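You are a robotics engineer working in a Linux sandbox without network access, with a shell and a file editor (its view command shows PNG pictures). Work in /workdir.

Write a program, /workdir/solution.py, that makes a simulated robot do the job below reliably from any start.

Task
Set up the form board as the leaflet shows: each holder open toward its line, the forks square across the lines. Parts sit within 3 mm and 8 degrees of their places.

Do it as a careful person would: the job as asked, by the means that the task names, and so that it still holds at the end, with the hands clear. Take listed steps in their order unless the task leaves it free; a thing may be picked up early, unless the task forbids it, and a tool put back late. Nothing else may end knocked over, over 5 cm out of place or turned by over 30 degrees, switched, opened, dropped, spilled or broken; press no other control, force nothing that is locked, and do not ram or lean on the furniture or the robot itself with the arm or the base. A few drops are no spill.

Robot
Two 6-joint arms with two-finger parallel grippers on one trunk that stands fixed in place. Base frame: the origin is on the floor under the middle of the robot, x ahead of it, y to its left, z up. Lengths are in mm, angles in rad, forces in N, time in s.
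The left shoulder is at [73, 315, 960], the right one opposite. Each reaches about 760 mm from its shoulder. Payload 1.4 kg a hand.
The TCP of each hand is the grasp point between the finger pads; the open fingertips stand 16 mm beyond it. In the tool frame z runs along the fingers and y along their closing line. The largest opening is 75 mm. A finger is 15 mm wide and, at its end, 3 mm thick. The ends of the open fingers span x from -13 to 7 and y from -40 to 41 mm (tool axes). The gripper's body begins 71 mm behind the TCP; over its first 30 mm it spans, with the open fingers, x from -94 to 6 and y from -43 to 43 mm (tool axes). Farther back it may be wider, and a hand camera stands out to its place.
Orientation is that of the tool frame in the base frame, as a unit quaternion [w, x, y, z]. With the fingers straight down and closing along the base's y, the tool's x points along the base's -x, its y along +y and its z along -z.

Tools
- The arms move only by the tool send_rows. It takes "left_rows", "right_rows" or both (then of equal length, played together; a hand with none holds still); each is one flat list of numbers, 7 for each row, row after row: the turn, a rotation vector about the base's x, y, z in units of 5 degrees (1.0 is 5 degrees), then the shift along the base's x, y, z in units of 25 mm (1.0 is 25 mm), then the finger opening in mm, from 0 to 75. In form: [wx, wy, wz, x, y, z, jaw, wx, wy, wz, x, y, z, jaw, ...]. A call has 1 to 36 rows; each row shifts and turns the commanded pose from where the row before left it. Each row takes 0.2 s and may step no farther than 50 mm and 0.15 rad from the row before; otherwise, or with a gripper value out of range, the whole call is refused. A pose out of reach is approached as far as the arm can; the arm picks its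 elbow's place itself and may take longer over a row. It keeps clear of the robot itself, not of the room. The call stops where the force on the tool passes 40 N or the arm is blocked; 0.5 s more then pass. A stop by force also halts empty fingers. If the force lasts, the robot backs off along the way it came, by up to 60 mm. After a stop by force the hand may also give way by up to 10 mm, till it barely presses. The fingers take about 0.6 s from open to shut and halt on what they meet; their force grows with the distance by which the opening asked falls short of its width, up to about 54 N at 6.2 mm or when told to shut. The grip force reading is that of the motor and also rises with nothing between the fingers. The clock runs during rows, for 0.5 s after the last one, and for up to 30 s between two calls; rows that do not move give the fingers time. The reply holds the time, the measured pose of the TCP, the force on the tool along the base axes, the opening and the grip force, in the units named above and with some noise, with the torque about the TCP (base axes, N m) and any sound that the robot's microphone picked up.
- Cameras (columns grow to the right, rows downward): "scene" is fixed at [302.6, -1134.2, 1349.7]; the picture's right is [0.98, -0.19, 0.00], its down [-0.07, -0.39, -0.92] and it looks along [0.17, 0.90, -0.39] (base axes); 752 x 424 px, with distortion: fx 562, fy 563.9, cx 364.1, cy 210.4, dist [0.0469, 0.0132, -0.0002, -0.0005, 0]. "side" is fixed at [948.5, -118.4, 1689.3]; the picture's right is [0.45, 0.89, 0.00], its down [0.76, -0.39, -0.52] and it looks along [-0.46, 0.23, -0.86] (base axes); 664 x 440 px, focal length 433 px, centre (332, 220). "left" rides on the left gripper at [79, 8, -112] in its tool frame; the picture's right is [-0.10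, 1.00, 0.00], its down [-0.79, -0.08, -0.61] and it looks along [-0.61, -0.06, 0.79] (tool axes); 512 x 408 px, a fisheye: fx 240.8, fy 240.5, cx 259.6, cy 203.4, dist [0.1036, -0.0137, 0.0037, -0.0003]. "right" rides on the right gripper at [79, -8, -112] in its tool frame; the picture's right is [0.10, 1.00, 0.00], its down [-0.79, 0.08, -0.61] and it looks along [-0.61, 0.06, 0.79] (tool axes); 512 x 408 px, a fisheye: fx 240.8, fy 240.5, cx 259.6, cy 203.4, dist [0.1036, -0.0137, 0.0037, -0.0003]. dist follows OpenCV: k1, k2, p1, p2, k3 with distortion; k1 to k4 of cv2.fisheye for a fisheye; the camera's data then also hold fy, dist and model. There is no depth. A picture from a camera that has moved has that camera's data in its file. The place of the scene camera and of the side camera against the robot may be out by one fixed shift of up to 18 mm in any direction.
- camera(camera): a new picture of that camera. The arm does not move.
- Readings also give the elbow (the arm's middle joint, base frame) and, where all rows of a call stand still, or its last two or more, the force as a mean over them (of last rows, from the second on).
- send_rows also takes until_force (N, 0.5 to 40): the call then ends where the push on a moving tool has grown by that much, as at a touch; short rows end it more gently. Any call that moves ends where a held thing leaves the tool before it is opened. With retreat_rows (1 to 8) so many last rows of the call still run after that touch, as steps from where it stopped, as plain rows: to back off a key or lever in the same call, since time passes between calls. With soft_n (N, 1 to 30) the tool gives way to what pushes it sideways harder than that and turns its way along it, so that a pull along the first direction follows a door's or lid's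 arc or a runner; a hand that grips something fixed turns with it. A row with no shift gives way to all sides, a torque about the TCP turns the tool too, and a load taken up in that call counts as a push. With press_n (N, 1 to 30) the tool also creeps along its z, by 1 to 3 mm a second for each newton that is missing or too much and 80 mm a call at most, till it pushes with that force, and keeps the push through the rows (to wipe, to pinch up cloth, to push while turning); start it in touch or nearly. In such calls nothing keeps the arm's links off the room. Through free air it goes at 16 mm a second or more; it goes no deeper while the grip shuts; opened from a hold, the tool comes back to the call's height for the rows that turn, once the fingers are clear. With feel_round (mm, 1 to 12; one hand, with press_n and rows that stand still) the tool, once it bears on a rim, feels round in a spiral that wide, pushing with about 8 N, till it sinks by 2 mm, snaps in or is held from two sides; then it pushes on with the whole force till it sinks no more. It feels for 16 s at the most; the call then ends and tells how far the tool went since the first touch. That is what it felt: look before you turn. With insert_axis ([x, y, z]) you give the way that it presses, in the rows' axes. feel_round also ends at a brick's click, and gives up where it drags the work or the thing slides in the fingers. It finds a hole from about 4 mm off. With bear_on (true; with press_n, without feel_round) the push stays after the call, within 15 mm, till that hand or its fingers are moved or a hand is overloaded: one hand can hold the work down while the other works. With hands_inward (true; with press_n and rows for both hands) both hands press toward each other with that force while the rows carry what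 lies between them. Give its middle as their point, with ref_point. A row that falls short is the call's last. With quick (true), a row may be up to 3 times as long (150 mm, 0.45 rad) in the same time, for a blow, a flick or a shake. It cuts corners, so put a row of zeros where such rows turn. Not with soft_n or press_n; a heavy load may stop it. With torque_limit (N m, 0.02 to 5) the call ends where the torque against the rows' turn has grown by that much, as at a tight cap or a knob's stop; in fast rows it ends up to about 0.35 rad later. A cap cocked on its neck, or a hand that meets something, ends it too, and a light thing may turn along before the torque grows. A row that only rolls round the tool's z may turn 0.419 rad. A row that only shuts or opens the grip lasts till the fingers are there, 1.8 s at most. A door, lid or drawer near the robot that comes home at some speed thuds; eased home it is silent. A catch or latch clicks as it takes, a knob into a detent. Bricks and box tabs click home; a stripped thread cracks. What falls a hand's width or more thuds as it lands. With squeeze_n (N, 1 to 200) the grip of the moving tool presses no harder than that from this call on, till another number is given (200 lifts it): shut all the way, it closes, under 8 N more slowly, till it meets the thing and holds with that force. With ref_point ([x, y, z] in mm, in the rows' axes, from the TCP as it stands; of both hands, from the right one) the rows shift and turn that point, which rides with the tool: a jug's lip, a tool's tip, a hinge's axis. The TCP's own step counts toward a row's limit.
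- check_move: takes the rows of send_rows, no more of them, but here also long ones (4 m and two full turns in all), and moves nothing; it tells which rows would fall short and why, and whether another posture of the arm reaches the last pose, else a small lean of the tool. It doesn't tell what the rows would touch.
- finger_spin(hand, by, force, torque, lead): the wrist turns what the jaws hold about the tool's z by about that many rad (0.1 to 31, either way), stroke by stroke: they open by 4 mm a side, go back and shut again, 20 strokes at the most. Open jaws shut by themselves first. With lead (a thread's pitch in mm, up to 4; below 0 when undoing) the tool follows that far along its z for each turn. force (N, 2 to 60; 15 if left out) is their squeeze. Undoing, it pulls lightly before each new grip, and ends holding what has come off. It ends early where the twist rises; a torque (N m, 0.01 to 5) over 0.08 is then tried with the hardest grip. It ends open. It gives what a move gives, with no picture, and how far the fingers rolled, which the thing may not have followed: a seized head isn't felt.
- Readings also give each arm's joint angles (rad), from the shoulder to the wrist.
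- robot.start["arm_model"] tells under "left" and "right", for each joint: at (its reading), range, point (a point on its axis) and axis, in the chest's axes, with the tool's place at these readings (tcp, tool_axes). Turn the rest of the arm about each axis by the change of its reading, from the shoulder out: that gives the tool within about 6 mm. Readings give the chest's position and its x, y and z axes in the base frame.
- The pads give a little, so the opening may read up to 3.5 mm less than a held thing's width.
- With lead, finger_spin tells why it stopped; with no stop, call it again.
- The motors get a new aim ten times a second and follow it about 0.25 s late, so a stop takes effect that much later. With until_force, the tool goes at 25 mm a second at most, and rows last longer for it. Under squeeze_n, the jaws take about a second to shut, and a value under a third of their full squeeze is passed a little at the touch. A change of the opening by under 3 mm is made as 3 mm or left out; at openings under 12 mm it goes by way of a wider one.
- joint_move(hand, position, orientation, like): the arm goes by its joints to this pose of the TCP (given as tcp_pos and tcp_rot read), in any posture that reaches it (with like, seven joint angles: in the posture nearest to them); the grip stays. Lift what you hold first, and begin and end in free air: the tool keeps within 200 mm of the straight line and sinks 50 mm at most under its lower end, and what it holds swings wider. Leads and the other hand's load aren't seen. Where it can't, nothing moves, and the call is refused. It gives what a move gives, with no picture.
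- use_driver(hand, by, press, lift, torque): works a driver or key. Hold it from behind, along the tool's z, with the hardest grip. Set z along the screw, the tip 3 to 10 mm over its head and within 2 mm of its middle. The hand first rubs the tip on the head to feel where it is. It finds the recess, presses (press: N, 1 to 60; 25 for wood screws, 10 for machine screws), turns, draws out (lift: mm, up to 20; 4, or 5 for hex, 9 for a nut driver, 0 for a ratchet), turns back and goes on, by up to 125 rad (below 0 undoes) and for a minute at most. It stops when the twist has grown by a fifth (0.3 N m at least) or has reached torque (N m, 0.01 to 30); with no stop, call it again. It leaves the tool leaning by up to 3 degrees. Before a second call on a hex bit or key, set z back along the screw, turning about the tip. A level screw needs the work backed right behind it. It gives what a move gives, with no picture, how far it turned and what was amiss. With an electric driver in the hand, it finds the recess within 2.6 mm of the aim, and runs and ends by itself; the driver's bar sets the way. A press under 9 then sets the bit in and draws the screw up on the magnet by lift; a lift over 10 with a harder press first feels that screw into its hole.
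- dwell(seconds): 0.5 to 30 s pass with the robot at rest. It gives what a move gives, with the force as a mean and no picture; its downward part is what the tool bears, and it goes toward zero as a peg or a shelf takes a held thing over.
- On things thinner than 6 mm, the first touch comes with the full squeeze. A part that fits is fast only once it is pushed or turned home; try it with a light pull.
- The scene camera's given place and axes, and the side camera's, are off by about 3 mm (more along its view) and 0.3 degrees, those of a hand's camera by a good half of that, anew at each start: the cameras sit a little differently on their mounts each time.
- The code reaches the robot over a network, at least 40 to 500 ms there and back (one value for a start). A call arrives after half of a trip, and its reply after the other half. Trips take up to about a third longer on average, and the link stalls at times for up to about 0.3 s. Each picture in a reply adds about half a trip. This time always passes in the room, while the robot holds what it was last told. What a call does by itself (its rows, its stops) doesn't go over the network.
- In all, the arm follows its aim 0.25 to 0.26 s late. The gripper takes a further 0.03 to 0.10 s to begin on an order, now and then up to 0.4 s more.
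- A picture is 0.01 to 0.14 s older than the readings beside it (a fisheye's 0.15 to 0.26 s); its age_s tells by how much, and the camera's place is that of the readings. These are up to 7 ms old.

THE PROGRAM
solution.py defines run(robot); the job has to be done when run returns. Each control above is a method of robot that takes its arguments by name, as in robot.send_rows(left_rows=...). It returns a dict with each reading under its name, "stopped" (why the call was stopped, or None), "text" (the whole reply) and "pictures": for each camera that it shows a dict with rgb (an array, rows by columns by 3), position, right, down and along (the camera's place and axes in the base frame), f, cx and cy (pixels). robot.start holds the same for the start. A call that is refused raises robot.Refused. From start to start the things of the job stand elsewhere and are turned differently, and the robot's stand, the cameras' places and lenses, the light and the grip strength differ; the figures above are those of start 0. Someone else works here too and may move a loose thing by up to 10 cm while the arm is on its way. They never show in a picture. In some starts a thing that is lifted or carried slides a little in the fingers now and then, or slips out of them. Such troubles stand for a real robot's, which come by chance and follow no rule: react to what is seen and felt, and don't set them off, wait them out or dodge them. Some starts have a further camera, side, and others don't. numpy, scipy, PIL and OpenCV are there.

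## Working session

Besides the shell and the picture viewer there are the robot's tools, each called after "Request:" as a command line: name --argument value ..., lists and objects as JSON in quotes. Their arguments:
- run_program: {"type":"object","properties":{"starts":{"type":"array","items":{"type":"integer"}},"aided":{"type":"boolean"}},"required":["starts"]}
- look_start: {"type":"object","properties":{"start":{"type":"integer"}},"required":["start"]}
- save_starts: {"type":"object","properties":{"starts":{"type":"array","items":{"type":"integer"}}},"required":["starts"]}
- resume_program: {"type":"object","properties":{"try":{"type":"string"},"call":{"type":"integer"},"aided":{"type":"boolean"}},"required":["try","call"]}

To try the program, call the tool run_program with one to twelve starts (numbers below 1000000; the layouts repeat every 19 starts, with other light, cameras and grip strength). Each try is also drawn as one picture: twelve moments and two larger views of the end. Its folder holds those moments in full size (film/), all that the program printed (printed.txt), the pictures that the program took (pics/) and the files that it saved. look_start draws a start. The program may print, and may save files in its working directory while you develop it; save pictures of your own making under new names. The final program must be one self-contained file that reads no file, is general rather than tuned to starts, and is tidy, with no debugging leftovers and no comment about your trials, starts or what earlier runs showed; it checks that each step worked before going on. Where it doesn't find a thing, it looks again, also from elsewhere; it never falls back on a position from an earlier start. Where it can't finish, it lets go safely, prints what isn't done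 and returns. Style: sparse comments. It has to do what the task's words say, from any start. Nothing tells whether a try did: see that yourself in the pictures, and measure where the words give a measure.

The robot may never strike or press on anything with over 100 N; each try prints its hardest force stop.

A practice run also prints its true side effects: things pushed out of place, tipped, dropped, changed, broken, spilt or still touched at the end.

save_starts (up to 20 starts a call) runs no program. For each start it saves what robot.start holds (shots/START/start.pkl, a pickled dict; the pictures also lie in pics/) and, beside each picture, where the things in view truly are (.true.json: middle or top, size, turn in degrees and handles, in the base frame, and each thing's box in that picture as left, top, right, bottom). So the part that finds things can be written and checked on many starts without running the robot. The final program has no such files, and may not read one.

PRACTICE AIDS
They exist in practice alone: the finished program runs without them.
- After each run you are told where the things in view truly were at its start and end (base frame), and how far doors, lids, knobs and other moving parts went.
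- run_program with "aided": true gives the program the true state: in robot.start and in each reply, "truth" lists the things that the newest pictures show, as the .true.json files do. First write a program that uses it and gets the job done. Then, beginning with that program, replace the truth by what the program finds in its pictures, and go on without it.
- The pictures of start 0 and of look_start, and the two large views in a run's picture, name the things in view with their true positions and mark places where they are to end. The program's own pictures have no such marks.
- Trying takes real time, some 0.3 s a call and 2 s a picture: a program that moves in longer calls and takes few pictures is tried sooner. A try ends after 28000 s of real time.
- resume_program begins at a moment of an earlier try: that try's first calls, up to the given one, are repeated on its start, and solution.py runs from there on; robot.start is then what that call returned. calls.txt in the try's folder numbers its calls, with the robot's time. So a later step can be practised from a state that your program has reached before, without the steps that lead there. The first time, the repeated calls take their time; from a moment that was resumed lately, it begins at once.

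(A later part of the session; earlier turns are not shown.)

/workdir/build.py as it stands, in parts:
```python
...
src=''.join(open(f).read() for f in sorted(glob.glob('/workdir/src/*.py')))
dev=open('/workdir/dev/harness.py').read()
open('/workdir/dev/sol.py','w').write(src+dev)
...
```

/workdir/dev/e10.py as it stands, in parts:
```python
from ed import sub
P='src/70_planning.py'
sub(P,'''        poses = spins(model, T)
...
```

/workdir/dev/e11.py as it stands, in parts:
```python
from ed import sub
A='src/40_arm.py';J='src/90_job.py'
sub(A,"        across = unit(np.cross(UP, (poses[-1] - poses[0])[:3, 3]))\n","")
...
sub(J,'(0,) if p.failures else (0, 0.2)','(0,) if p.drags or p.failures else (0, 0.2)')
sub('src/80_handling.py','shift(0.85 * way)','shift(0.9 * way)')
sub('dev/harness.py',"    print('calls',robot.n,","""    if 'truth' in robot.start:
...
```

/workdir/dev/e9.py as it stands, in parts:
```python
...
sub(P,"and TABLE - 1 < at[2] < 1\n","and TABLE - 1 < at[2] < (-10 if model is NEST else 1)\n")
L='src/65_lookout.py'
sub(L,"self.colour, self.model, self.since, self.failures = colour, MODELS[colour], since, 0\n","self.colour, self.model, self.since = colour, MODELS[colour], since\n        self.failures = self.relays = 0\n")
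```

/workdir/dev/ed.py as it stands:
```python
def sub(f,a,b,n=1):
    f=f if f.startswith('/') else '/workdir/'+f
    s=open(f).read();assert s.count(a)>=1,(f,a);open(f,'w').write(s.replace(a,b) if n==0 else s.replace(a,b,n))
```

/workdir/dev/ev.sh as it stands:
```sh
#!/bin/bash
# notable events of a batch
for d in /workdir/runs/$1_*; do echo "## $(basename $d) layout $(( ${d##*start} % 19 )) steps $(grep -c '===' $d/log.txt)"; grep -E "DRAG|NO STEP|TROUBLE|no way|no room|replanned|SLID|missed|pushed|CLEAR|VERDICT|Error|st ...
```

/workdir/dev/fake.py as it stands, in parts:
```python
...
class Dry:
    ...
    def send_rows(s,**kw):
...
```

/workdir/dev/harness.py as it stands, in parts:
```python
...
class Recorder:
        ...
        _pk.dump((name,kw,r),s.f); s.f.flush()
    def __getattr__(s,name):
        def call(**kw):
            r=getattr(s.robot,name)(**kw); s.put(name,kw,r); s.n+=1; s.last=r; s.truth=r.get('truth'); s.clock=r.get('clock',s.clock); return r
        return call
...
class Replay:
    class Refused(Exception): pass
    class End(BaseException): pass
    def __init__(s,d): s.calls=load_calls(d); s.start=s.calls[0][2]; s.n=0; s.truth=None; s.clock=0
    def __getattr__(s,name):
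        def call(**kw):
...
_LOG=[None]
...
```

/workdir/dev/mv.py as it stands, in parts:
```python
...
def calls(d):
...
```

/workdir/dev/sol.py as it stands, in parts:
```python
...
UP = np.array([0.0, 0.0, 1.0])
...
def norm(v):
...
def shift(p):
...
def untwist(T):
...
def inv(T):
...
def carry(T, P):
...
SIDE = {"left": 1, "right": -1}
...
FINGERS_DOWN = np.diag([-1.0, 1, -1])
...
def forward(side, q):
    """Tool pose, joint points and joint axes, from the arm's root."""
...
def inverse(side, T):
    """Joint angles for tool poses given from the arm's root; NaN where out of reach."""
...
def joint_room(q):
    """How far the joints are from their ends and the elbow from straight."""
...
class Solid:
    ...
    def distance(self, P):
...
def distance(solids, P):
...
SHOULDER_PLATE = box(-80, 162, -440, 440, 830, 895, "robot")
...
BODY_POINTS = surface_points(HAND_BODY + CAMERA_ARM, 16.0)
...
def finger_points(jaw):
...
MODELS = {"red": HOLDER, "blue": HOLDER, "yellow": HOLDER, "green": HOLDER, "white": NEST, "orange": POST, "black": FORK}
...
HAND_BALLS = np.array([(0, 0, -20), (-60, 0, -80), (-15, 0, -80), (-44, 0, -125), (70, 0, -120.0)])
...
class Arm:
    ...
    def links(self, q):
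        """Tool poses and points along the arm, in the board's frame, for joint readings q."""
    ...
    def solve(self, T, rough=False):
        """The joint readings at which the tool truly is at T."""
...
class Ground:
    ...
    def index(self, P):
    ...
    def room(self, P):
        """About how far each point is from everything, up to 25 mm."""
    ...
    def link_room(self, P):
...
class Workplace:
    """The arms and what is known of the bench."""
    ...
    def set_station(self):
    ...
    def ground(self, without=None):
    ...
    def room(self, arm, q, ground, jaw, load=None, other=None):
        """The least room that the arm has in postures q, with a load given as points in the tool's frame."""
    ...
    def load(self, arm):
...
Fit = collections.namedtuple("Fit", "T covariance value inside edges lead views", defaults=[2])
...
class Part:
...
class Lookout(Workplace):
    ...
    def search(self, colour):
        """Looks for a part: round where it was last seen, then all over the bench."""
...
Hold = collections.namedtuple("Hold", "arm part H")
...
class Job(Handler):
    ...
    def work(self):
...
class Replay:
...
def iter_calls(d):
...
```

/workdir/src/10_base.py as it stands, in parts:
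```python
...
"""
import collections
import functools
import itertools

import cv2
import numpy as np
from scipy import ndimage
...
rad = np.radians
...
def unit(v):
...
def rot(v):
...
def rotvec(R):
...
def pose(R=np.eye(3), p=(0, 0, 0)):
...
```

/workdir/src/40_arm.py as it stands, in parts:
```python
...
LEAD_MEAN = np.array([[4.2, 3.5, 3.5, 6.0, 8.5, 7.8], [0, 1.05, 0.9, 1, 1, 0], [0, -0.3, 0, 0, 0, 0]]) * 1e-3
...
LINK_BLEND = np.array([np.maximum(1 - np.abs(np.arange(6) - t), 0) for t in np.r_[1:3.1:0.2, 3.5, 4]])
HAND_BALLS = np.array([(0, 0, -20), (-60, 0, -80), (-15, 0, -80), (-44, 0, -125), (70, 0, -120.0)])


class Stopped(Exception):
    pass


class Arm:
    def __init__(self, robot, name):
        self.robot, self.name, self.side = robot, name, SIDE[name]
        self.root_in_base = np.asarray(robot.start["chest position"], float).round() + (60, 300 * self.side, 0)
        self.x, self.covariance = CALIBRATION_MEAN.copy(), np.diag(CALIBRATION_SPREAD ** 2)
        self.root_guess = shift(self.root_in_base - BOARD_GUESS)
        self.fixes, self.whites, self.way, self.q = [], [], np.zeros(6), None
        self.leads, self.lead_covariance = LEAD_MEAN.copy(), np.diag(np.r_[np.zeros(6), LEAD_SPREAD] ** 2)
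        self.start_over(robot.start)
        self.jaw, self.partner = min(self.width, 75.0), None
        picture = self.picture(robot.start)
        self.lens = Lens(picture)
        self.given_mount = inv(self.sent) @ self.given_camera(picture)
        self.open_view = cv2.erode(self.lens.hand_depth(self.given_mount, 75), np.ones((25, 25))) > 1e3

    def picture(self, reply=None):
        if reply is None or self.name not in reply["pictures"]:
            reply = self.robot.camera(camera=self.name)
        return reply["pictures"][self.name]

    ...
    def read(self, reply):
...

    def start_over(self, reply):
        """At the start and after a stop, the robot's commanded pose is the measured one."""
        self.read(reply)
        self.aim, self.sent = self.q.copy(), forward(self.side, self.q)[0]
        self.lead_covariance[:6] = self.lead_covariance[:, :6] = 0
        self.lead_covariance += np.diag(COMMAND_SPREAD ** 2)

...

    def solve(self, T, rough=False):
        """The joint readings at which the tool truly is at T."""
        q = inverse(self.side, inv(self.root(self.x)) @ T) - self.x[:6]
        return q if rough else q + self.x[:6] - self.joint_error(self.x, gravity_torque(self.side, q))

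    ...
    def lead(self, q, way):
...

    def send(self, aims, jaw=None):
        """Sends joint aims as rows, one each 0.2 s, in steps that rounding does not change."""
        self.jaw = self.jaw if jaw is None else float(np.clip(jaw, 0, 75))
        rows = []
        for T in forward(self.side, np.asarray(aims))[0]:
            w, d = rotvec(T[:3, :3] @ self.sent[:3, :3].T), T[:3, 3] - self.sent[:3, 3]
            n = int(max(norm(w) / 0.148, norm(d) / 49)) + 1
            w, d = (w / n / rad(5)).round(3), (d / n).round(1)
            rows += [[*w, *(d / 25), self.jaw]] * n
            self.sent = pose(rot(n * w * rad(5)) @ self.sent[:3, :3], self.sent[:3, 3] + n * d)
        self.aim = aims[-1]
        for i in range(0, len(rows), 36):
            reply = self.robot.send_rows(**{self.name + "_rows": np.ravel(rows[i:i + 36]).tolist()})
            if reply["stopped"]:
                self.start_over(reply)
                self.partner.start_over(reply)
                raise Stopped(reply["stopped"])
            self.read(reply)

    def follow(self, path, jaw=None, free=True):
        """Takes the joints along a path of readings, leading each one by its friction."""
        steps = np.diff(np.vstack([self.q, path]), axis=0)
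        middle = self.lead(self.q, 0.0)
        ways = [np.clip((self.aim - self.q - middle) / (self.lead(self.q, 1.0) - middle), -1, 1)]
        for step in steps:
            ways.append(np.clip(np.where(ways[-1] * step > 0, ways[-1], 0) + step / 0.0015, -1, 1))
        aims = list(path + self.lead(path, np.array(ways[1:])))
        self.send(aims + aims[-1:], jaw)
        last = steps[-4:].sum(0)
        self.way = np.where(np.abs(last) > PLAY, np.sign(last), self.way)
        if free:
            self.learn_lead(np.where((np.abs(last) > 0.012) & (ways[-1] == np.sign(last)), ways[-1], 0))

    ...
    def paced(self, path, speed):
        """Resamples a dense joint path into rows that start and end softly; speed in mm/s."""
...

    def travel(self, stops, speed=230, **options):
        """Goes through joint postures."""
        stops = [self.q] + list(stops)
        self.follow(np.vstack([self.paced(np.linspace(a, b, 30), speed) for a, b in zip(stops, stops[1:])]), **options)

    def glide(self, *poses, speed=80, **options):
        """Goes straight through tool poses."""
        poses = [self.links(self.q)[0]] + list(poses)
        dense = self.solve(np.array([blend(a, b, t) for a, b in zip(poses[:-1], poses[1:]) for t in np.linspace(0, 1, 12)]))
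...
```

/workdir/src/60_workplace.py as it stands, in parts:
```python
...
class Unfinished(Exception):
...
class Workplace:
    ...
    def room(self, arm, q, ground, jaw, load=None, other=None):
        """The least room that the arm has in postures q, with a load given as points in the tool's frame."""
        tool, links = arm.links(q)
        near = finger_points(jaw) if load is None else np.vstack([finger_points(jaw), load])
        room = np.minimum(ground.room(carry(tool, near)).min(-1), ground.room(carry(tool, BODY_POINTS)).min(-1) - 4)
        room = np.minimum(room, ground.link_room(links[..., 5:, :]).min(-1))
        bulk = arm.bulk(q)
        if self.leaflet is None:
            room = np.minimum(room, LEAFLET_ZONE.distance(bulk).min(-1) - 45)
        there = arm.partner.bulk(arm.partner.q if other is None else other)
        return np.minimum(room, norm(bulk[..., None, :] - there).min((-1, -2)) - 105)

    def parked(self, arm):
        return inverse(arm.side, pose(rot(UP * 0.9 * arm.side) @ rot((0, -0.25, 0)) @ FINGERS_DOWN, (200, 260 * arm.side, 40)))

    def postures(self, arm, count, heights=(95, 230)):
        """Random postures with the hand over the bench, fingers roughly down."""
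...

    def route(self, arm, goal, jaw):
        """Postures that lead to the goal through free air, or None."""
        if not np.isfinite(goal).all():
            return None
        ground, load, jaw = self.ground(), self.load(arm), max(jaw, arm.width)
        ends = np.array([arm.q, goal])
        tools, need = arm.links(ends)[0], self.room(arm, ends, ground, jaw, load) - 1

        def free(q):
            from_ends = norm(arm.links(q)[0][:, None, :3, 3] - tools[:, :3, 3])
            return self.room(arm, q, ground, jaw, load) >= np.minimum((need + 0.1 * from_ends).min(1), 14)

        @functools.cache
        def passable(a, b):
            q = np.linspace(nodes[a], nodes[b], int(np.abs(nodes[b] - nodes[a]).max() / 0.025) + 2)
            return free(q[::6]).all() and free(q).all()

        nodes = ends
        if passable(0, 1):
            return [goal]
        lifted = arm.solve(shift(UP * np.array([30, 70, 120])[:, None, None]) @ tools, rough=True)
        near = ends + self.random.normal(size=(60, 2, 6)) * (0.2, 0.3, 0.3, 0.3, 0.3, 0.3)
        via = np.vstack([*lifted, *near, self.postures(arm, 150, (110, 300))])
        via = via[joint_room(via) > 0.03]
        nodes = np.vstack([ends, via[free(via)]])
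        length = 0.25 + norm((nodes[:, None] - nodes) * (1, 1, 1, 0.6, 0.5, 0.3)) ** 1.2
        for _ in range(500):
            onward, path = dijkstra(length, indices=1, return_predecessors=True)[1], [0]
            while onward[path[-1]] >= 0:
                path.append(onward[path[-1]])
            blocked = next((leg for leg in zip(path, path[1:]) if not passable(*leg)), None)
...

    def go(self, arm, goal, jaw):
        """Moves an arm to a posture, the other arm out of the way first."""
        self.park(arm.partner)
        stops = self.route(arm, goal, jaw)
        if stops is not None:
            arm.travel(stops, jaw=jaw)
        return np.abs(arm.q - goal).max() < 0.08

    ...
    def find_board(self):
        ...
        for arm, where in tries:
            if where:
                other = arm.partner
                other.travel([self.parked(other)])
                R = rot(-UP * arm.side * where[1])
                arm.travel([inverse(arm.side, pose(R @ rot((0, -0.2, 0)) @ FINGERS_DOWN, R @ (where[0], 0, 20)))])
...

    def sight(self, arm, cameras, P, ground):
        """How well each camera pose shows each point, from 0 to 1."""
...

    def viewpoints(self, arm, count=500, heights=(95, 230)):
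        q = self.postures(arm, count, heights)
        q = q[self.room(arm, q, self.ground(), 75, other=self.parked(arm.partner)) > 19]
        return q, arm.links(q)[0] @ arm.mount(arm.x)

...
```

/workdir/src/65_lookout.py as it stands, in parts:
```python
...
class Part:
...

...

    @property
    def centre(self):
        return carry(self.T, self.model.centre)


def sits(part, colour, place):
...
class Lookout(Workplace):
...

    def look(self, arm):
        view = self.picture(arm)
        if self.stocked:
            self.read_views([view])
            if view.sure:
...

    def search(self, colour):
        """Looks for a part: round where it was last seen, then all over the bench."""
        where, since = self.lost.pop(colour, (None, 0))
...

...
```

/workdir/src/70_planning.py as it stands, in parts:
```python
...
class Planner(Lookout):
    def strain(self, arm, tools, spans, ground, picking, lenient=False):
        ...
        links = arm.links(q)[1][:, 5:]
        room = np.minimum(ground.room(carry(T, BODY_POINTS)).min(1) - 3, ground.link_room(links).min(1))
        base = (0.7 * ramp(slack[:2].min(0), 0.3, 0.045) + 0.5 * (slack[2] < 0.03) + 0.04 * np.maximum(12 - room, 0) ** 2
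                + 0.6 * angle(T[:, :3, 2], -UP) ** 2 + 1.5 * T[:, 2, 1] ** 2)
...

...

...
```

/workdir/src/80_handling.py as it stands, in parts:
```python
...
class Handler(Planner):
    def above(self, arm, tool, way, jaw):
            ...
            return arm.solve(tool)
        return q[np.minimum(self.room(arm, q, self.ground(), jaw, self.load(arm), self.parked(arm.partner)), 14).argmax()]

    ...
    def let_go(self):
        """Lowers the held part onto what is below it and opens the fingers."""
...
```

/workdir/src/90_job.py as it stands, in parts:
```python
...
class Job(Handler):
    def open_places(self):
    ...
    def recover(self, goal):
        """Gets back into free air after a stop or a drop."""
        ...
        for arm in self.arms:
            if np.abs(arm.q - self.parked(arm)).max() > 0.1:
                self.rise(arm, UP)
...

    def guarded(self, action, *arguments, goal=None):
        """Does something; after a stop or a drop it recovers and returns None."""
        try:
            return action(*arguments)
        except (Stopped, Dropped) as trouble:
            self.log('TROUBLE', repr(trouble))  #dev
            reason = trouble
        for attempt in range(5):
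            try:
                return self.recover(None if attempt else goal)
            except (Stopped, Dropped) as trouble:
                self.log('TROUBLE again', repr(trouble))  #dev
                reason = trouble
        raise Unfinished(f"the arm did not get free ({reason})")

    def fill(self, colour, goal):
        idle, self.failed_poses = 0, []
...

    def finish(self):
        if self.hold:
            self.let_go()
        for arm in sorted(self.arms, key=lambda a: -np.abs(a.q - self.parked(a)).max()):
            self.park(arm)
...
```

```bash
cd /workdir/dev && cat > p2.py <<'EOF'
from sol import *
import pickle,re,collections
out,start=pickle.load(open('/workdir/runs/023_start158/probe.pkl','rb'))
good,bad=[],[]
for name,path,r in out:
    m=re.search(r'\(row (\d+): ([^;]*)',r['text'])
    if not m: good+=[(name,q) for q in path[20::4]]
    else:
        k=int(m[1]);bad.append((name,path[k],m[2]));good.append((name,path[k-1]))
def feats(name,q):
    s=SIDE[name];T,P,A=forward(s,q);H=carry(T,np.vstack([BODY_POINTS,finger_points(75)]))
    up=np.linspace(P[1],P[2],12);base=np.linspace((0,0,-65),(0,0,0),5)
    balls=carry(T,HAND_BALLS)
    return [norm(H[:,None]-base).min(),norm(H[:,None]-up).min(),SHOULDER_PLATE.distance(H+(60,300*s,960)).min(),norm(balls[:,None]-np.vstack([base,up])).min()],carry(T,(86,0,-121))*(1,s,1),T[:3,3]*(1,s,1)
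for n,q,w in bad:
    f,c,t=feats(n,q);print(n[0],w[-14:],np.round(f),'cam',c.round(),'tcp',t.round())
G=np.array([feats(*g)[0] for g in good]);print(np.percentile(G,[0,.5,2,10],axis=0))
print(feats('left',np.array([-0.65,-0.43,2.55,0.63,1.07,-0.28])))
EOF
python3 p2.py
```

```text
l e robot's body [61. 40. 54. 75.] cam [ 66. -15.  49.] tcp [ 168. -111.   -1.]
l e robot's body [49. 27. 15. 61.] cam [-34.  44.  41.] tcp [ 38. 156. -25.]
l e robot's body [47. 31. 59. 70.] cam [ 43. -42.  42.] tcp [164.  30.  -4.]
l e robot's body [214. 169.  22. 199.] cam [-112. -198.   84.] tcp [ -29. -264.  -19.]
l e robot's body [121. 112.  -4. 146.] cam [  61. -145.  -45.] tcp [ 151. -109. -157.]
l e robot's body [67. 27. 50. 60.] cam [-7. -0. 86.] tcp [76. 98. 12.]
l e robot's body [ 61.  47.  39. 111.] cam [103. -40. 132.] tcp [137.  28.   4.]
l e robot's body [169. 141.  11. 178.] cam [ 89. 174. -34.] tcp [  95.  179. -182.]
l e robot's body [59. 44. 38. 95.] cam [ 12. 117. 125.] tcp [69. 87. -9.]
l e robot's body [ 54.  42.  43. 101.] cam [ 71.  28. 136.] tcp [ 62. 100.   7.]
l e robot's body [127. 156.  -5. 159.] cam [ 121.  -65. -136.] tcp [ 212.   26. -210.]
l e robot's body [51. 33. 37. 69.] cam [ 23. -39.  62.] tcp [ 105. -152.   10.]
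l e robot's body [61. 19. 11. 54.] cam [ 38. -12.  93.] tcp [ 86. -98. -18.]
l e robot's body [57. 43. 53. 94.] cam [ 66. -68. 139.] tcp [107.  -3.  12.]
l e robot's body [75. 28. 14. 62.] cam [ 60.  29. 113.] tcp [105. -12. -23.]
l e robot's body [56. 36. 31. 75.] cam [ 71. -42.  -6.] tcp [165.  63. -53.]
l e robot's body [143.  87. 105. 123.] cam [ 15. -88. 146.] tcp [  79. -205.   81.]
l e robot's body [205. 182.  99. 245.] cam [-128. -224.  108.] tcp [   7. -260.   58.]
l e robot's body [60. 41. 32. 82.] cam [-7. 62. 99.] tcp [93. 45. -9.]
l e robot's body [232. 155.  -2. 193.] cam [ 112. -231.    1.] tcp [ 129. -266. -142.]
l e robot's body [123. 129.   3. 162.] cam [175.  36. -20.] tcp [ 141.  -28. -149.]
l e robot's body [148.  93.  14. 129.] cam [  37. -146.  116.] tcp [  47. -178.  -29.]
l e robot's body [195. 175.  85. 207.] cam [ -70. -205.   40.] tcp [  50. -290.   54.]
l e robot's body [35. 21. 24. 58.] cam [-24.  38.  43.] tcp [ 83. 121. -17.]
l e robot's body [58. 43. 45. 79.] cam [ 54. -49.  39.] tcp [167. -77. -53.]
l e robot's body [63. 38. 39. 70.] cam [59.  3. 67.] tcp [142. 101.  -7.]
l e robot's body [60. 39. 41. 73.] cam [76.  4. 15.] tcp [ 149. -112.  -41.]
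l e robot's body [57. 19. 42. 49.] cam [-47.  57.  72.] tcp [ 77. 118.  18.]
l e robot's body [126. 115.  -5. 144.] cam [148. -31. -33.] tcp [ 177. -104. -159.]
l e robot's body [62. 35. 21. 71.] cam [ 67. -40.  24.] tcp [136.  13. -96.]
l e robot's body [60. 46. 19. 89.] cam [ 6. 86. 55.] tcp [112.  22. -27.]
l e robot's body [56. 41. 62. 86.] cam [-100.   44.  107.] tcp [  7. 102.  23.]
l e robot's body [46. 34. 77. 72.] cam [25.  9. 68.] tcp [ 55. 151.  36.]
l e robot's body [207. 165.  73. 219.] cam [  98. -234.  168.] tcp [  59. -243.   25.]
l e robot's body [89. 22. 39. 60.] cam [  3. -40. 119.] tcp [  70. -117.   11.]
l e robot's body [115. 118.  -1. 137.] cam [ 112.   -5. -137.] tcp [ 231.  -78. -187.]
l e robot's body [33. 21. 72. 55.] cam [19. 46. 29.] tcp [162.   6.  27.]
l e robot's body [61. 36. 31. 74.] cam [  9. -40.  80.] tcp [  70. -148.   -2.]
l e robot's body [40. 21. 69. 58.] cam [-32. -18.  53.] tcp [-17. 127.  26.]
l e robot's body [60. 33.  4. 64.] cam [ 37. -48.  58.] tcp [139. -49. -50.]
l e robot's body [121. 100.  46. 135.] cam [  59. -128.  148.] tcp [  83. -157.    4.]
l e robot's body [126.  86.  36. 120.] cam [ -26. -111.   90.] tcp [  49. -208.    6.]
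l e robot's body [150. 155.  -2. 187.] cam [124. 122. -98.] tcp [  97.  243. -179.]
l e robot's body [58. 40. 29. 92.] cam [-22. -68. 111.] tcp [  61. -104.   -7.]
r e robot's body [47. 33. 38. 70.] cam [ -0. -65.  38.] tcp [143. -65.  -0.]
r e robot's body [ 66.  48.  31. 112.] cam [129.  76.  62.] tcp [135. -58.  -2.]
r e robot's body [161. 111.  44. 144.] cam [  50. -151.  143.] tcp [  47. -194.    1.]
r e robot's body [137. 102.  11. 138.] cam [ 29. 162. -29.] tcp [  45.  139. -175.]
r e robot's body [215. 174.  59. 207.] cam [  73. -188.  130.] tcp [  90. -299.   33.]
r e robot's body [ 99.  81.   5. 118.] cam [117.  28. -41.] tcp [ 110.  -43. -172.]
r e robot's body [61. 39. 30. 78.] cam [64. -0. 61.] tcp [178.  18. -32.]
r e robot's body [ 59.  45.  45. 103.] cam [ 43.  69. 146.] tcp [88. 93.  7.]
r e robot's body [231. 212. 129. 264.] cam [  83. -221.  208.] tcp [   6. -288.   99.]
r e robot's body [91. 25. 23. 57.] cam [ 15. -46. 104.] tcp [115. -45.  -5.]
r e robot's body [54. 40. 75. 75.] cam [ 16. -21.  77.] tcp [151. -72.  40.]
r e robot's body [42. 32. 13. 56.] cam [-23.  54.  28.] tcp [113.  34. -27.]
r e robot's body [143. 166. -16. 172.] cam [  63.  141. -130.] tcp [ 171.   65. -197.]
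r e robot's body [ 57.  46.  39. 106.] cam [ 95.  38. 112.] tcp [124. -68.  12.]
r e robot's body [219. 191.  21. 242.] cam [  90. -290.  121.] tcp [ 102. -269.  -25.]
r e robot's body [148. 141.  -1. 179.] cam [160. -74. -62.] tcp [ 146. -147. -191.]
r e robot's body [111. 143.  -9. 149.] cam [ 117.   32. -136.] tcp [ 235.  -49. -177.]
r e robot's body [130. 148.  -9. 165.] cam [ 116.   92. -106.] tcp [ 239.  143. -172.]
r e robot's body [221. 157.  99. 197.] cam [  34. -191.  154.] tcp [  20. -310.   67.]
r e robot's body [118.  49.  54.  86.] cam [  6. -63. 132.] tcp [  69. -147.   26.]
r e robot's body [205. 149.   7. 185.] cam [  90. -216.   -4.] tcp [ 123. -188. -146.]
r e robot's body [134.  66.  37. 104.] cam [  17. -108.  135.] tcp [  60. -158.    1.]
r e robot's body [164. 156.  20. 190.] cam [ 113. -106. -170.] tcp [ 256. -132. -199.]
r e robot's body [53. 37. 37. 72.] cam [48. 30. 53.] tcp [147. 103. -30.]
r e robot's body [62. 40. 16. 68.] cam [ 17. -58.  58.] tcp [109.  18. -31.]
r e robot's body [61. 36. 27. 71.] cam [59. 32. 44.] tcp [ 38. 172.  -1.]
r e robot's body [57. 41. 14. 66.] cam [-70. -21.  31.] tcp [  33. -118.  -14.]
r e robot's body [58. 42. 32. 73.] cam [ 60. -15.  46.] tcp [164. -66. -46.]
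r e robot's body [207. 194.  -2. 256.] cam [ 253. -132.  -82.] tcp [ 134. -200. -138.]
r e robot's body [173. 154.   7. 187.] cam [134. 181. -16.] tcp [ 110.  165. -162.]
[[ 37.62  20.05 -14.28  53.01]
 [ 59.05  39.14  -1.67  72.3 ]
 [ 75.99  55.05   6.15  91.73]
 [113.5   86.89  25.31 123.07]]
([np.float64(59.58954293124639), np.float64(39.74926158156383), np.float64(34.55203345163852), np.float64(78.68761656355275)], array([61.56, 59.06, -5.5 ]), array([198.93,  64.33, -61.52]))
```

```bash
cd /workdir/dev && export OMP_NUM_THREADS=1 OPENBLAS_NUM_THREADS=1 && cp sol.py sol022.py && cat > r1.py <<'EOF'
import sol022 as S
from sol022 import *
import pickle
R=Replay('/workdir/runs/022_start149')
job=Job(R);old=Workplace.route;cases=[]
def route(s,arm,goal,jaw):
    out=old(s,arm,goal,jaw)
    if out is None or len(out)>1:
        cases.append(dict(n=R.n,arms=[(a.x,a.root_guess,a.q,a.width) for a in s.arms],arm=arm.name,goal=goal,jaw=jaw,leaflet=s.leaflet,parts=[(p.colour,p.T) for p in s.parts],hold=s.hold and (s.hold.part.colour,s.hold.H),ok=out is not None))
        print(R.n,None if out is None else len(out),flush=True)
    return out
Workplace.route=route
try: job.work()
except BaseException as e: print('end',repr(e),R.n)
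pickle.dump(cases,open('/workdir/v/routes149.pkl','wb'))
EOF
time python3 r1.py | tr '\n' ';'
```

```text
19 2;54 2;63 2;72 2;97 2;114 2;132 2;167 2;181 2;199 2;216 2;226 3;235 2;244 2;250 2;257 2;265 3;273 2;279 3;289 2;310 2;320 None;320 None;320 None;320 None;320 None;320 2;327 2;341 2;356 2;
real	1m31.219s
user	1m30.384s
sys	0m1.168s
```

```bash
cd /workdir/dev && export OMP_NUM_THREADS=1 OPENBLAS_NUM_THREADS=1 && cat > r2.py <<'EOF'
from sol import *
import pickle,time
cases=pickle.load(open('/workdir/v/routes149.pkl','rb'))
R=Replay.__new__(Replay);R.start=next(iter_calls('/workdir/runs/022_start149'))[2]
job=Job(R)
def setup(c):
    for a,(x,g,q,w) in zip(job.arms,c['arms']): a.x,a.root_guess,a.q,a.width=x,g,q,w
    job.leaflet=c['leaflet'];job.set_station();job.parts=[]
    for k,T in c['parts']:
        p=Part(k,Fit(T,None,1,1,1,1),0);job.parts.append(p)
    arm=next(a for a in job.arms if a.name==c['arm'])
    job.hold=c['hold'] and Hold(arm,Part(c['hold'][0],Fit(None,None,1,1,1,1),0),c['hold'][1])
    return arm
if __name__=='__main__':
  for c in cases:
    if c['n']==320:
        arm=setup(c);g=job.ground()
        print(c['ok'],arm.q,c['goal'],arm.links(arm.q)[0][:3,3],job.room(arm,np.array([arm.q,c['goal']]),g,max(c['jaw'],arm.width)),c['jaw'],arm.width)
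  T=arm.links(arm.q)[0]
  for dz in (0,10,20,30,50,70,120):
    q=arm.solve(shift(UP*dz)@T);print(dz,joint_room(q),job.room(arm,q,g,36),g.room(carry(arm.links(q)[0],finger_points(36))).min(),g.room(carry(arm.links(q)[0],BODY_POINTS)).min(),g.link_room(arm.links(q)[1][5:]).min())
EOF
python3 r2.py
```

```text
False [ 0.84  1.21  0.59  1.28  1.57 -1.54] [-0.37  0.72  1.34  1.05  1.6  -0.39] [  39.94 -153.89   47.95] [ 7.5 17.6] 35.6 25.8
False [ 0.84  1.21  0.59  1.28  1.57 -1.54] [-0.33  0.95  0.94  1.23  1.6  -0.34] [  39.94 -153.89   47.95] [ 7.5  17.73] 35.6 25.8
False [ 0.84  1.21  0.59  1.28  1.57 -1.54] [-0.41  0.49  1.7   0.68  1.49 -0.42] [  39.94 -153.89   47.95] [ 7.5  16.47] 35.6 25.8
False [ 0.84  1.21  0.59  1.28  1.57 -1.54] [-0.31  1.06  0.7   1.22  1.56 -0.33] [  39.94 -153.89   47.95] [ 7.5  17.18] 35.6 25.8
False [ 0.84  1.21  0.59  1.28  1.57 -1.54] [-0.38  0.63  1.47  0.89  1.55 -0.39] [  39.94 -153.89   47.95] [ 7.5  17.28] 35.6 25.8
True [ 0.84  1.21  0.59  1.28  1.57 -1.54] [-0.34  0.83  1.13  1.03  1.55 -0.35] [  39.94 -153.89   47.95] [ 7.5  17.07] 35.6 25.8
0 0.055734843447156734 7.5 7.5 25.5 119.08804057979543
10 0.04089882718806459 7.5 7.5 25.5 129.08912691905675
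20 0.02458277369452766 7.5 7.5 25.5 139.0902046256487
30 0.006779997735861798 7.5 7.5 25.5 149.09125889854994/workdir/dev/sol.py:991: RuntimeWarning: invalid value encountered in cast
  return np.clip((P[..., :2] - self.LOW) / self.CELL + 0.5, 0, self.SHAPE - 1).astype(np.int32)
Traceback (most recent call last):
  File "/workdir/dev/r2.py", line 21, in <module>
    q=arm.solve(shift(UP*dz)@T);print(dz,joint_room(q),job.room(arm,q,g,36),g.room(carry(arm.links(q)[0],finger_points(36))).min(),g.room(carry(arm.links(q)[0],BODY_POINTS)).min(),g.link_room(arm.links(q)[1][5:]).min())
                                                       ~~~~~~~~^^^^^^^^^^^^
  File "/workdir/dev/sol.py", line 1355, in room
    room = np.minimum(ground.room(carry(tool, near)).min(-1), ground.room(carry(tool, BODY_POINTS)).min(-1) - 4)
                      ~~~~~~~~~~~^^^^^^^^^^^^^^^^^^^
  File "/workdir/dev/sol.py", line 1013, in room
    near = z - widest[k] < reach[-1]
               ~~~~~~^^^
IndexError: index -2179695902720 is out of bounds for axis 0 with size 628680
```

```bash
cd /workdir/dev && cat > e1.py <<'EOF'
from ed import sub
sub('src/10_base.py','import collections\nimport functools\nimport itertools\n','import collections\nimport contextlib\nimport functools\nimport itertools\nimport re\n')
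f='src/40_arm.py'
sub(f,'''class Stopped(Exception):
    pass
''','''class Stopped(Exception):
    pass


class OutOfReach(Stopped):
    pass
''')
sub(f,'''HAND_BALLS = np.array(''','''UPPER_ARM_BLEND = np.array([np.maximum(1 - np.abs(np.arange(6) - t), 0) for t in np.r_[0, 1:2.1:0.2]])
HAND_BALLS = np.array(''')
sub(f,'''        self.fixes, self.whites, self.way, self.q = [], [], np.zeros(6), None
''','''        self.fixes, self.whites, self.barred, self.way, self.q = [], [], [], np.zeros(6), None
''')
sub(f,'''        self.start_over(robot.start)
''','''        self.read(robot.start)
        self.start_over(self.q)
''')
sub(f,'''    def start_over(self, reply):
        """At the start and after a stop, the robot's commanded pose is the measured one."""
        self.read(reply)
        self.aim, self.sent = self.q.copy(), forward(self.side, self.q)[0]
''','''    def start_over(self, aim):
        """Reckons the robot's commanded pose anew, from these joint aims."""
        self.aim, self.sent = aim, forward(self.side, aim)[0]
''')
sub(f,'''    def solve(self, T, rough=False):
''','''    def own_room(self, q):
        """How far the hand is from the upper arm and the trunk, and the posture from those the robot has turned down."""
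        tool, joints, _ = forward(self.side, q)
        hand, upper_arm = carry(tool, HAND_BALLS), UPPER_ARM_BLEND @ joints
        rooms = [norm(hand[..., None, :] - upper_arm[..., None, :, :]).min((-1, -2)) - 110,
                 norm((hand + self.root_in_base)[..., :2]).min(-1) - 165]
        return np.min(rooms + [100 * np.abs(q - barred).max(-1) - 4 for barred in self.barred], axis=0)

    def solve(self, T, rough=False):
''')
s=open('/workdir/'+f).read()
a=s.index('    def send(self, aims');b=s.index('    def follow(')
s=s[:a]+'''    def rows_for(self, aims):
        """Rows through joint aims, in steps that rounding does not change; each with its aim and the pose it leaves."""
        sent = self.sent
        for aim, T in zip(aims, forward(self.side, np.asarray(aims))[0]):
            w, d = rotvec(T[:3, :3] @ sent[:3, :3].T), T[:3, 3] - sent[:3, 3]
            n = int(max(norm(w) / 0.148, norm(d) / 49)) + 1
            w, d = (w / n / rad(5)).round(3), (d / n).round(1)
            for _ in range(n):
                sent = pose(rot(w * rad(5)) @ sent[:3, :3], sent[:3, 3] + d)
                yield [*w, *(d / 25), self.jaw], aim, sent

    def send(self, aims, jaw=None):
        """Sends joint aims, one each 0.2 s; longer moves are checked first."""
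        self.jaw = self.jaw if jaw is None else float(np.clip(jaw, 0, 75))
        steps = list(self.rows_for(aims))
        for i in range(0, len(steps), 36):
            rows, aims, poses = zip(*steps[i:i + 36])
            order = {self.name + "_rows": np.ravel(rows).tolist()}
            short = len(steps) > 6 and re.search(r"fall short: row (\\d+)", self.robot.check_move(**order)["text"])
            if short:
                self.barred = self.barred[-20:] + [aims[int(short[1]) - 1]]
                self.robot.log('BARRED', self.name, short[0], self.barred[-1])  #dev
                raise OutOfReach("a move would fall short")
            reply = self.robot.send_rows(**order)
            self.aim, self.sent = aims[-1], poses[-1]
            self.read(reply)
            if reply["stopped"]:
                self.partner.read(reply)
                for arm in (self, self.partner):
                    arm.start_over(arm.q)
                raise Stopped(reply["stopped"])
            if "out of reach" in reply["text"]:
                self.start_over(self.q + self.lead(self.q, self.way))
                raise OutOfReach("a move fell short")

'''+s[b:]
open('/workdir/'+f,'w').write(s)
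sub(f,'''        self.follow(np.vstack([self.paced(np.linspace(a, b, 30), speed) for a, b in zip(stops, stops[1:])]), **options)
''','''        self.follow(np.vstack([self.paced(np.linspace(a, b, 30), speed) for a, b in zip(stops, stops[1:])]), **options)
        if np.abs(self.q - stops[-1]).max() > 0.05:
            self.robot.log('ASTRAY', self.name, self.q - stops[-1])  #dev
            self.start_over(self.q + self.lead(self.q, self.way))
''')
f='src/60_workplace.py'
sub(f,'''        room = np.minimum(room, ground.link_room(links[..., 5:, :]).min(-1))
''','''        room = np.min([room, ground.link_room(links[..., 5:, :]).min(-1), arm.own_room(q)], axis=0)
''')
sub(f,'''    def route(self, arm, goal, jaw):
        """Postures that lead to the goal through free air, or None."""
        if not np.isfinite(goal).all():
            return None
''','''    def route(self, arm, goal, jaw, widening):
        """Postures that lead to the goal through free air, or None. Away from the ends the room has to widen."""
''')
sub(f,'need + 0.1 * from_ends','need + widening * from_ends')
sub(f,'''        lifted = arm.solve(shift(UP * np.array([30, 70, 120])[:, None, None]) @ tools, rough=True)
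        near = ends + self.random.normal(size=(60, 2, 6)) * (0.2, 0.3, 0.3, 0.3, 0.3, 0.3)
''','''        slants = np.vstack([[UP] * 3, unit(self.random.normal(size=(45, 3)) * (1, 1, 0) + UP)])
        lifted = arm.solve(shift(slants * np.resize([30, 70, 120], (48, 1)))[:, None] @ tools, rough=True)
        near = ends + self.random.normal(size=(60, 2, 6)) * (0.2, 0.3, 0.3, 0.3, 0.3, 0.3)
''')
s=open('/workdir/'+f).read()
a=s.index('    def go(self, arm');b=s.index('    def picture(')
s=s[:a]+'''    def move(self, arm, goal, jaw):
        """Takes an arm to a posture; whether it got there."""
        for widening in (0.1, 0.05, 0.02, 0.02) if np.isfinite(goal).all() else ():
            stops = self.route(arm, goal, jaw, widening)
            if stops:
                with contextlib.suppress(OutOfReach):
                    arm.travel(stops, jaw=jaw)
                if np.abs(arm.q - goal).max() < 0.05:
                    return True
        return False

    def go(self, arm, goal, jaw):
        self.park(arm.partner)
        return self.move(arm, goal, jaw)

    def park(self, arm):
        if np.abs(arm.q - self.parked(arm)).max() > 0.1 and not self.move(arm, self.parked(arm), arm.jaw):
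            raise Stopped(f"the {arm.name} arm has no free way back")

'''+s[b:]
open('/workdir/'+f,'w').write(s)
sub('src/70_planning.py','''        room = np.minimum(ground.room(carry(T, BODY_POINTS)).min(1) - 3, ground.link_room(links).min(1))
''','''        room = np.min([ground.room(carry(T, BODY_POINTS)).min(1) - 3, ground.link_room(links).min(1), arm.own_room(q)], axis=0)
''')
sub('dev/harness.py','''    def __getattr__(s,name):
        def call(**kw):
            r=getattr(s.robot,name)(**kw); s.put''','''    def log(s,*a): print('[%d]'%s.n,*a,file=_LOG[0],flush=True)
    def __getattr__(s,name):
        def call(**kw):
            r=getattr(s.robot,name)(**kw)
            if name=='check_move': r=dict(r,truth=s.truth)
            s.put''')
sub('dev/harness.py','''    class End(BaseException): pass
''','''    class End(BaseException): pass
    def log(s,*a): pass
''')
sub('dev/ev.sh','DRAG|','DRAG|BARRED|ASTRAY|')
EOF
python3 e1.py && cd .. && python3 build.py && cd dev && cat > r3.py <<'EOF'
from r2 import *
import re
for c in cases:
    arm=setup(c);t=time.time()
    res=[job.route(arm,c['goal'],c['jaw'],.1) for _ in range(3)]
    print(c['n'],[r and len(r) for r in res],'%.2f'%((time.time()-t)/3),arm.own_room(np.array([arm.q,c['goal']])).round(),end='; ')
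out,start=pickle.load(open('/workdir/runs/023_start158/probe.pkl','rb'))
print()
A={a.name:a for a in job.arms};G=[]
for name,path,r in out:
    m=re.search(r'\(row (\d+): ([^;]*)',r['text']);a=A[name]
    if m:
        q=path[int(m[1])];o=a.own_room(q);T=forward(a.side,q)[0];P=carry(T,np.vstack([BODY_POINTS,finger_points(75)]))+a.root_in_base
        pl=SHOULDER_PLATE.distance(P).min()
        if o>0 and pl>3: print(name,o.round(),pl.round(),(T[:3,3]+a.root_in_base).round(),q)
    else: G.append(a.own_room(path[-1]))
print(np.percentile(G,[0,5,10,25,50]))
EOF
OMP_NUM_THREADS=1 python3 r3.py
```

```text
19 [2, 2, 2] 0.19 [122. 120.]; 54 [2, 2, 2] 0.20 [135. 179.]; 63 [2, 2, 2] 0.13 [179.  77.]; 72 [2, 2, 2] 0.13 [197. 215.]; 97 [2, 2, 2] 0.14 [135. 127.]; 114 [2, 2, 2] 0.30 [178. 186.]; 132 [2, 2, 2] 0.13 [224. 172.]; 167 [2, 2, 2] 0.20 [ 95. 210.]; 181 [2, 2, 2] 0.15 [ 65. 119.]; 199 [2, 2, 2] 0.13 [106. 211.]; 216 [2, 3, 2] 0.35 [180.  55.]; 226 [2, 2, 2] 0.19 [ 53. 120.]; 235 [2, 2, 2] 0.14 [126. 192.]; 244 [2, 2, 2] 0.12 [186.  30.]; 250 [2, 2, 2] 0.23 [ 39. 123.]; 257 [2, 2, 2] 0.71 [112. 252.]; 265 [3, 3, 3] 0.93 [255.  80.]; 273 [2, 2, 2] 0.21 [81. 96.]; 279 [3, 4, 3] 1.16 [101.  44.]; 289 [2, 2, 2] 0.11 [ 44. 101.]; 310 [2, 2, 2] 0.84 [134. 164.]; 320 [None, None, None] 2.57 [172. 123.]; 320 [None, 3, None] 1.45 [172.  97.]; 320 [None, None, 3] 2.31 [172. 155.]; 320 [None, 3, None] 1.94 [172.  98.]; 320 [None, None, 3] 2.22 [172. 144.]; 320 [2, 2, 2] 1.00 [172. 131.]; 327 [2, 2, 2] 0.15 [141. 130.]; 341 [2, 2, 2] 0.39 [172. 126.]; 356 [2, 2, 2] 0.76 [167.  47.]; 
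left 1.0 39.0 [197. 328. 964.] [-1.14 -0.82  2.53  1.28  1.04  0.89]
left 68.0 11.0 [155. 479. 778.] [-0.64  0.63  2.19  0.76  1.96 -0.61]
right 2.0 31.0 [ 195. -242.  958.] [ 0.17 -1.03  2.52  1.19  1.11 -1.61]
right 30.0 11.0 [ 105. -439.  785.] [-1.58  0.8   2.07  1.03  1.33  0.15]
right 9.0 5.0 [ 170. -257.  788.] [-0.05  0.71  2.24  0.94  1.2  -0.33]
right 18.0 7.0 [ 183. -112.  814.] [0.87 0.68 1.84 1.16 1.54 0.57]
right 102.0 20.0 [ 316. -168.  761.] [ 0.58  0.3   2.82 -0.69  1.83  0.31]
right 77.0 7.0 [ 170. -465.  798.] [-1.36  0.68  2.05  1.02  1.29  0.71]
[-115.43  -45.32  -19.72   15.02   57.41]
```

```bash
cd /workdir/dev && cat > r4.py <<'EOF'
from r2 import *
for c in cases:
  if c['n']==320:
    arm=setup(c)
    for w in (.05,.02):
        t=time.time();res=[job.route(arm,c['goal'],c['jaw'],w) for _ in range(3)]
        print(w,[r and len(r) for r in res],'%.2f'%((time.time()-t)/3),end='; ')
    print()
EOF
OMP_NUM_THREADS=1 python3 r4.py
cat > a5.py <<'EOF'
# how far free travels end from their goals
from sol import *
import pickle,glob,sys
M=[]
for d in sorted(glob.glob('/workdir/runs/02[12]*/calls.pkl')):
    if '158' in d: continue
    f=open(d,'rb');i=0;sent={};m=[]
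    while True:
        try: n,kw,r=pickle.load(f)
        except Exception: break
        if i==0:
            for a in SIDE: sent[a]=forward(SIDE[a],np.delete(r[a+'_joint angles'],2))[0]
        k=[k for k in kw if k.endswith('rows')]
        if k:
            a=k[0][:-5];rows=np.reshape(kw[k[0]],(-1,7))
            for row in rows: sent[a]=pose(rot(row[:3]*rad(5))@sent[a][:3,:3],sent[a][:3,3]+25*row[3:6])
            if 8<len(rows)<36 and r[a+'_tcp_pos'][2]>850: m.append(np.abs(inverse(SIDE[a],sent[a])-np.delete(r[a+'_joint angles'],2)))
        i+=1
    print(d[14:26],len(m),np.nanmax(m,0).round(3)*1000)
EOF
python3 a5.py
```

```text
0.05 [2, 2, 3] 2.20; 0.02 [2, 2, 2] 0.87; 
0.05 [2, None, None] 3.96; 0.02 [2, 2, 2] 0.40; 
0.05 [2, 2, None] 2.76; 0.02 [2, 2, 3] 0.78; 
0.05 [None, 2, None] 1.64; 0.02 [2, 2, 3] 0.72; 
0.05 [2, 2, 3] 2.20; 0.02 [3, 2, 2] 1.03; 
0.05 [2, 3, 2] 2.38; 0.02 [2, 2, 2] 0.51; 
021_start106 153 [10. 32. 44. 31. 16. 16.]
021_start111 53 [ 8. 21. 19. 14. 16. 17.]
021_start115 57 [10. 33. 43. 27. 16. 14.]
021_start122 49 [11. 27. 18. 18. 16. 15.]
021_start128 66 [ 8. 27. 26. 18. 14. 16.]
021_start136 53 [10. 29. 23. 20. 16. 14.]
022_start140 81 [ 8. 41. 69. 43. 18. 15.]
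022_start143 63 [ 8. 32. 25. 17. 13. 16.]
022_start146 71 [10. 25. 28. 22. 15. 12.]
022_start149 63 [ 9. 23. 28. 22. 14. 14.]
022_start153 62 [10. 30. 43. 26. 13. 16.]
```

```bash
cd /workdir/dev && cat > e2.py <<'EOF'
from ed import sub
f='src/40_arm.py'
sub(f,'''        if np.abs(self.q - stops[-1]).max() > 0.05:
''','''        if not self.is_at(stops[-1]):
''')
sub(f,'''    def travel(self, stops, speed=230, **options):
        """Goes through joint postures."""
''','''    def is_at(self, q, leeway=1):
        miss = untwist(inv(forward(self.side, q)[0]) @ forward(self.side, self.q)[0])
        return norm(miss[:3]) < 0.06 * leeway and norm(miss[3:]) < 15 * leeway

    def travel(self, stops, speed=230, **options):
        """Goes through joint postures in free air."""
''')
sub(f,'''        self.leads, self.lead_covariance = LEAD_MEAN''','''        self.home = inverse(self.side, pose(rot(UP * 0.9 * self.side) @ rot((0, -0.25, 0)) @ FINGERS_DOWN, (200, 260 * self.side, 40)))
        self.leads, self.lead_covariance = LEAD_MEAN''')
sub(f,'''    def travel(self, stops''','''    @property
    def parked(self):
        return self.is_at(self.home, 2)

    def travel(self, stops''')
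f='src/60_workplace.py'
sub(f,'if np.abs(arm.q - goal).max() < 0.05:','if arm.is_at(goal):')
sub(f,'''    def parked(self, arm):
        return inverse(arm.side, pose(rot(UP * 0.9 * arm.side) @ rot((0, -0.25, 0)) @ FINGERS_DOWN, (200, 260 * arm.side, 40)))

''','')
sub(f,'if np.abs(arm.q - self.parked(arm)).max() > 0.1 and not self.move(arm, self.parked(arm), arm.jaw):','if not arm.parked and not self.move(arm, arm.home, arm.jaw):')
sub(f,'''                other = arm.partner
                other.travel([self.parked(other)])
''','''                arm.partner.travel([arm.partner.home])
''')
sub(f,'other=self.parked(arm.partner)','other=arm.partner.home')
sub(f,'''        for arm in sorted(self.arms, key=lambda a: -np.abs(a.q - self.parked(a)).max()):''','''        for arm in self.busiest_first():''')
sub(f,'''    def picture(self''','''    def busiest_first(self):
        return sorted(self.arms, key=lambda arm: -np.abs(arm.q - arm.home).max())

    def picture(self''')
sub(f,'''    def look(self, arm):
        return self.picture(arm)

''','')
# the looking-about methods move to the lookout
s=open('/workdir/'+f).read();a=s.index('    def sight(self');moved=s[a:];open('/workdir/'+f,'w').write(s[:a].rstrip()+'\n\n')
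sub('src/65_lookout.py','    def search(self, colour):',moved+'\n    def search(self, colour):')
sub('src/80_handling.py','self.parked(arm.partner)','arm.partner.home')
f='src/90_job.py'
sub(f,'if np.abs(arm.q - self.parked(arm)).max() > 0.1:','if not arm.parked:')
s=open('/workdir/'+f).read();a=s.index('    def finish(self)')
s=s[:a]+'''    def stow(self):
        if self.hold:
            self.let_go()
        for arm in self.busiest_first():
            self.park(arm)

    def finish(self):
        for _ in range(3):
            self.guarded(self.stow)


def run(robot):
    job = Job(robot)
    for stage in (job.work, job.finish):
        try:
            stage()
        except Exception as reason:
            job.log(__import__('traceback').format_exc())  #dev
            print("Stopped early:", repr(reason))
    for colour, T in job.open_places():
        print(f"Not done: the {colour} {MODELS[colour].kind} at ({T[0, 3]:.0f}, {T[1, 3]:.0f}) on the board")
'''
open('/workdir/'+f,'w').write(s)
sub(f,'''        try:
            return action(*arguments)
        except (Stopped, Dropped) as trouble:
            self.log('TROUBLE', repr(trouble))  #dev
            reason = trouble
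        for attempt in range(5):
            try:
                return self.recover(None if attempt else goal)
            except (Stopped, Dropped) as trouble:
                self.log('TROUBLE again', repr(trouble))  #dev
                reason = trouble
        raise Unfinished(f"the arm did not get free ({reason})")
''','''        for attempt in range(6):
            try:
                return self.recover(goal if attempt == 1 else None) if attempt else action(*arguments)
            except (Stopped, Dropped, np.linalg.LinAlgError) as trouble:
                self.log('TROUBLE', attempt, repr(trouble))  #dev
                reason = trouble
        raise Unfinished(f"the arm did not get free: {reason}")
''')
EOF
python3 e2.py && cd .. && grep -n "parked" src/*.py | cut -c1-150 && python3 build.py dev && python3 -c "import solution"
```

```text
src/40_arm.py:284:    def parked(self):
src/60_workplace.py:114:        if not arm.parked and not self.move(arm, arm.home, arm.jaw):
src/90_job.py:58:            if not arm.parked:
```

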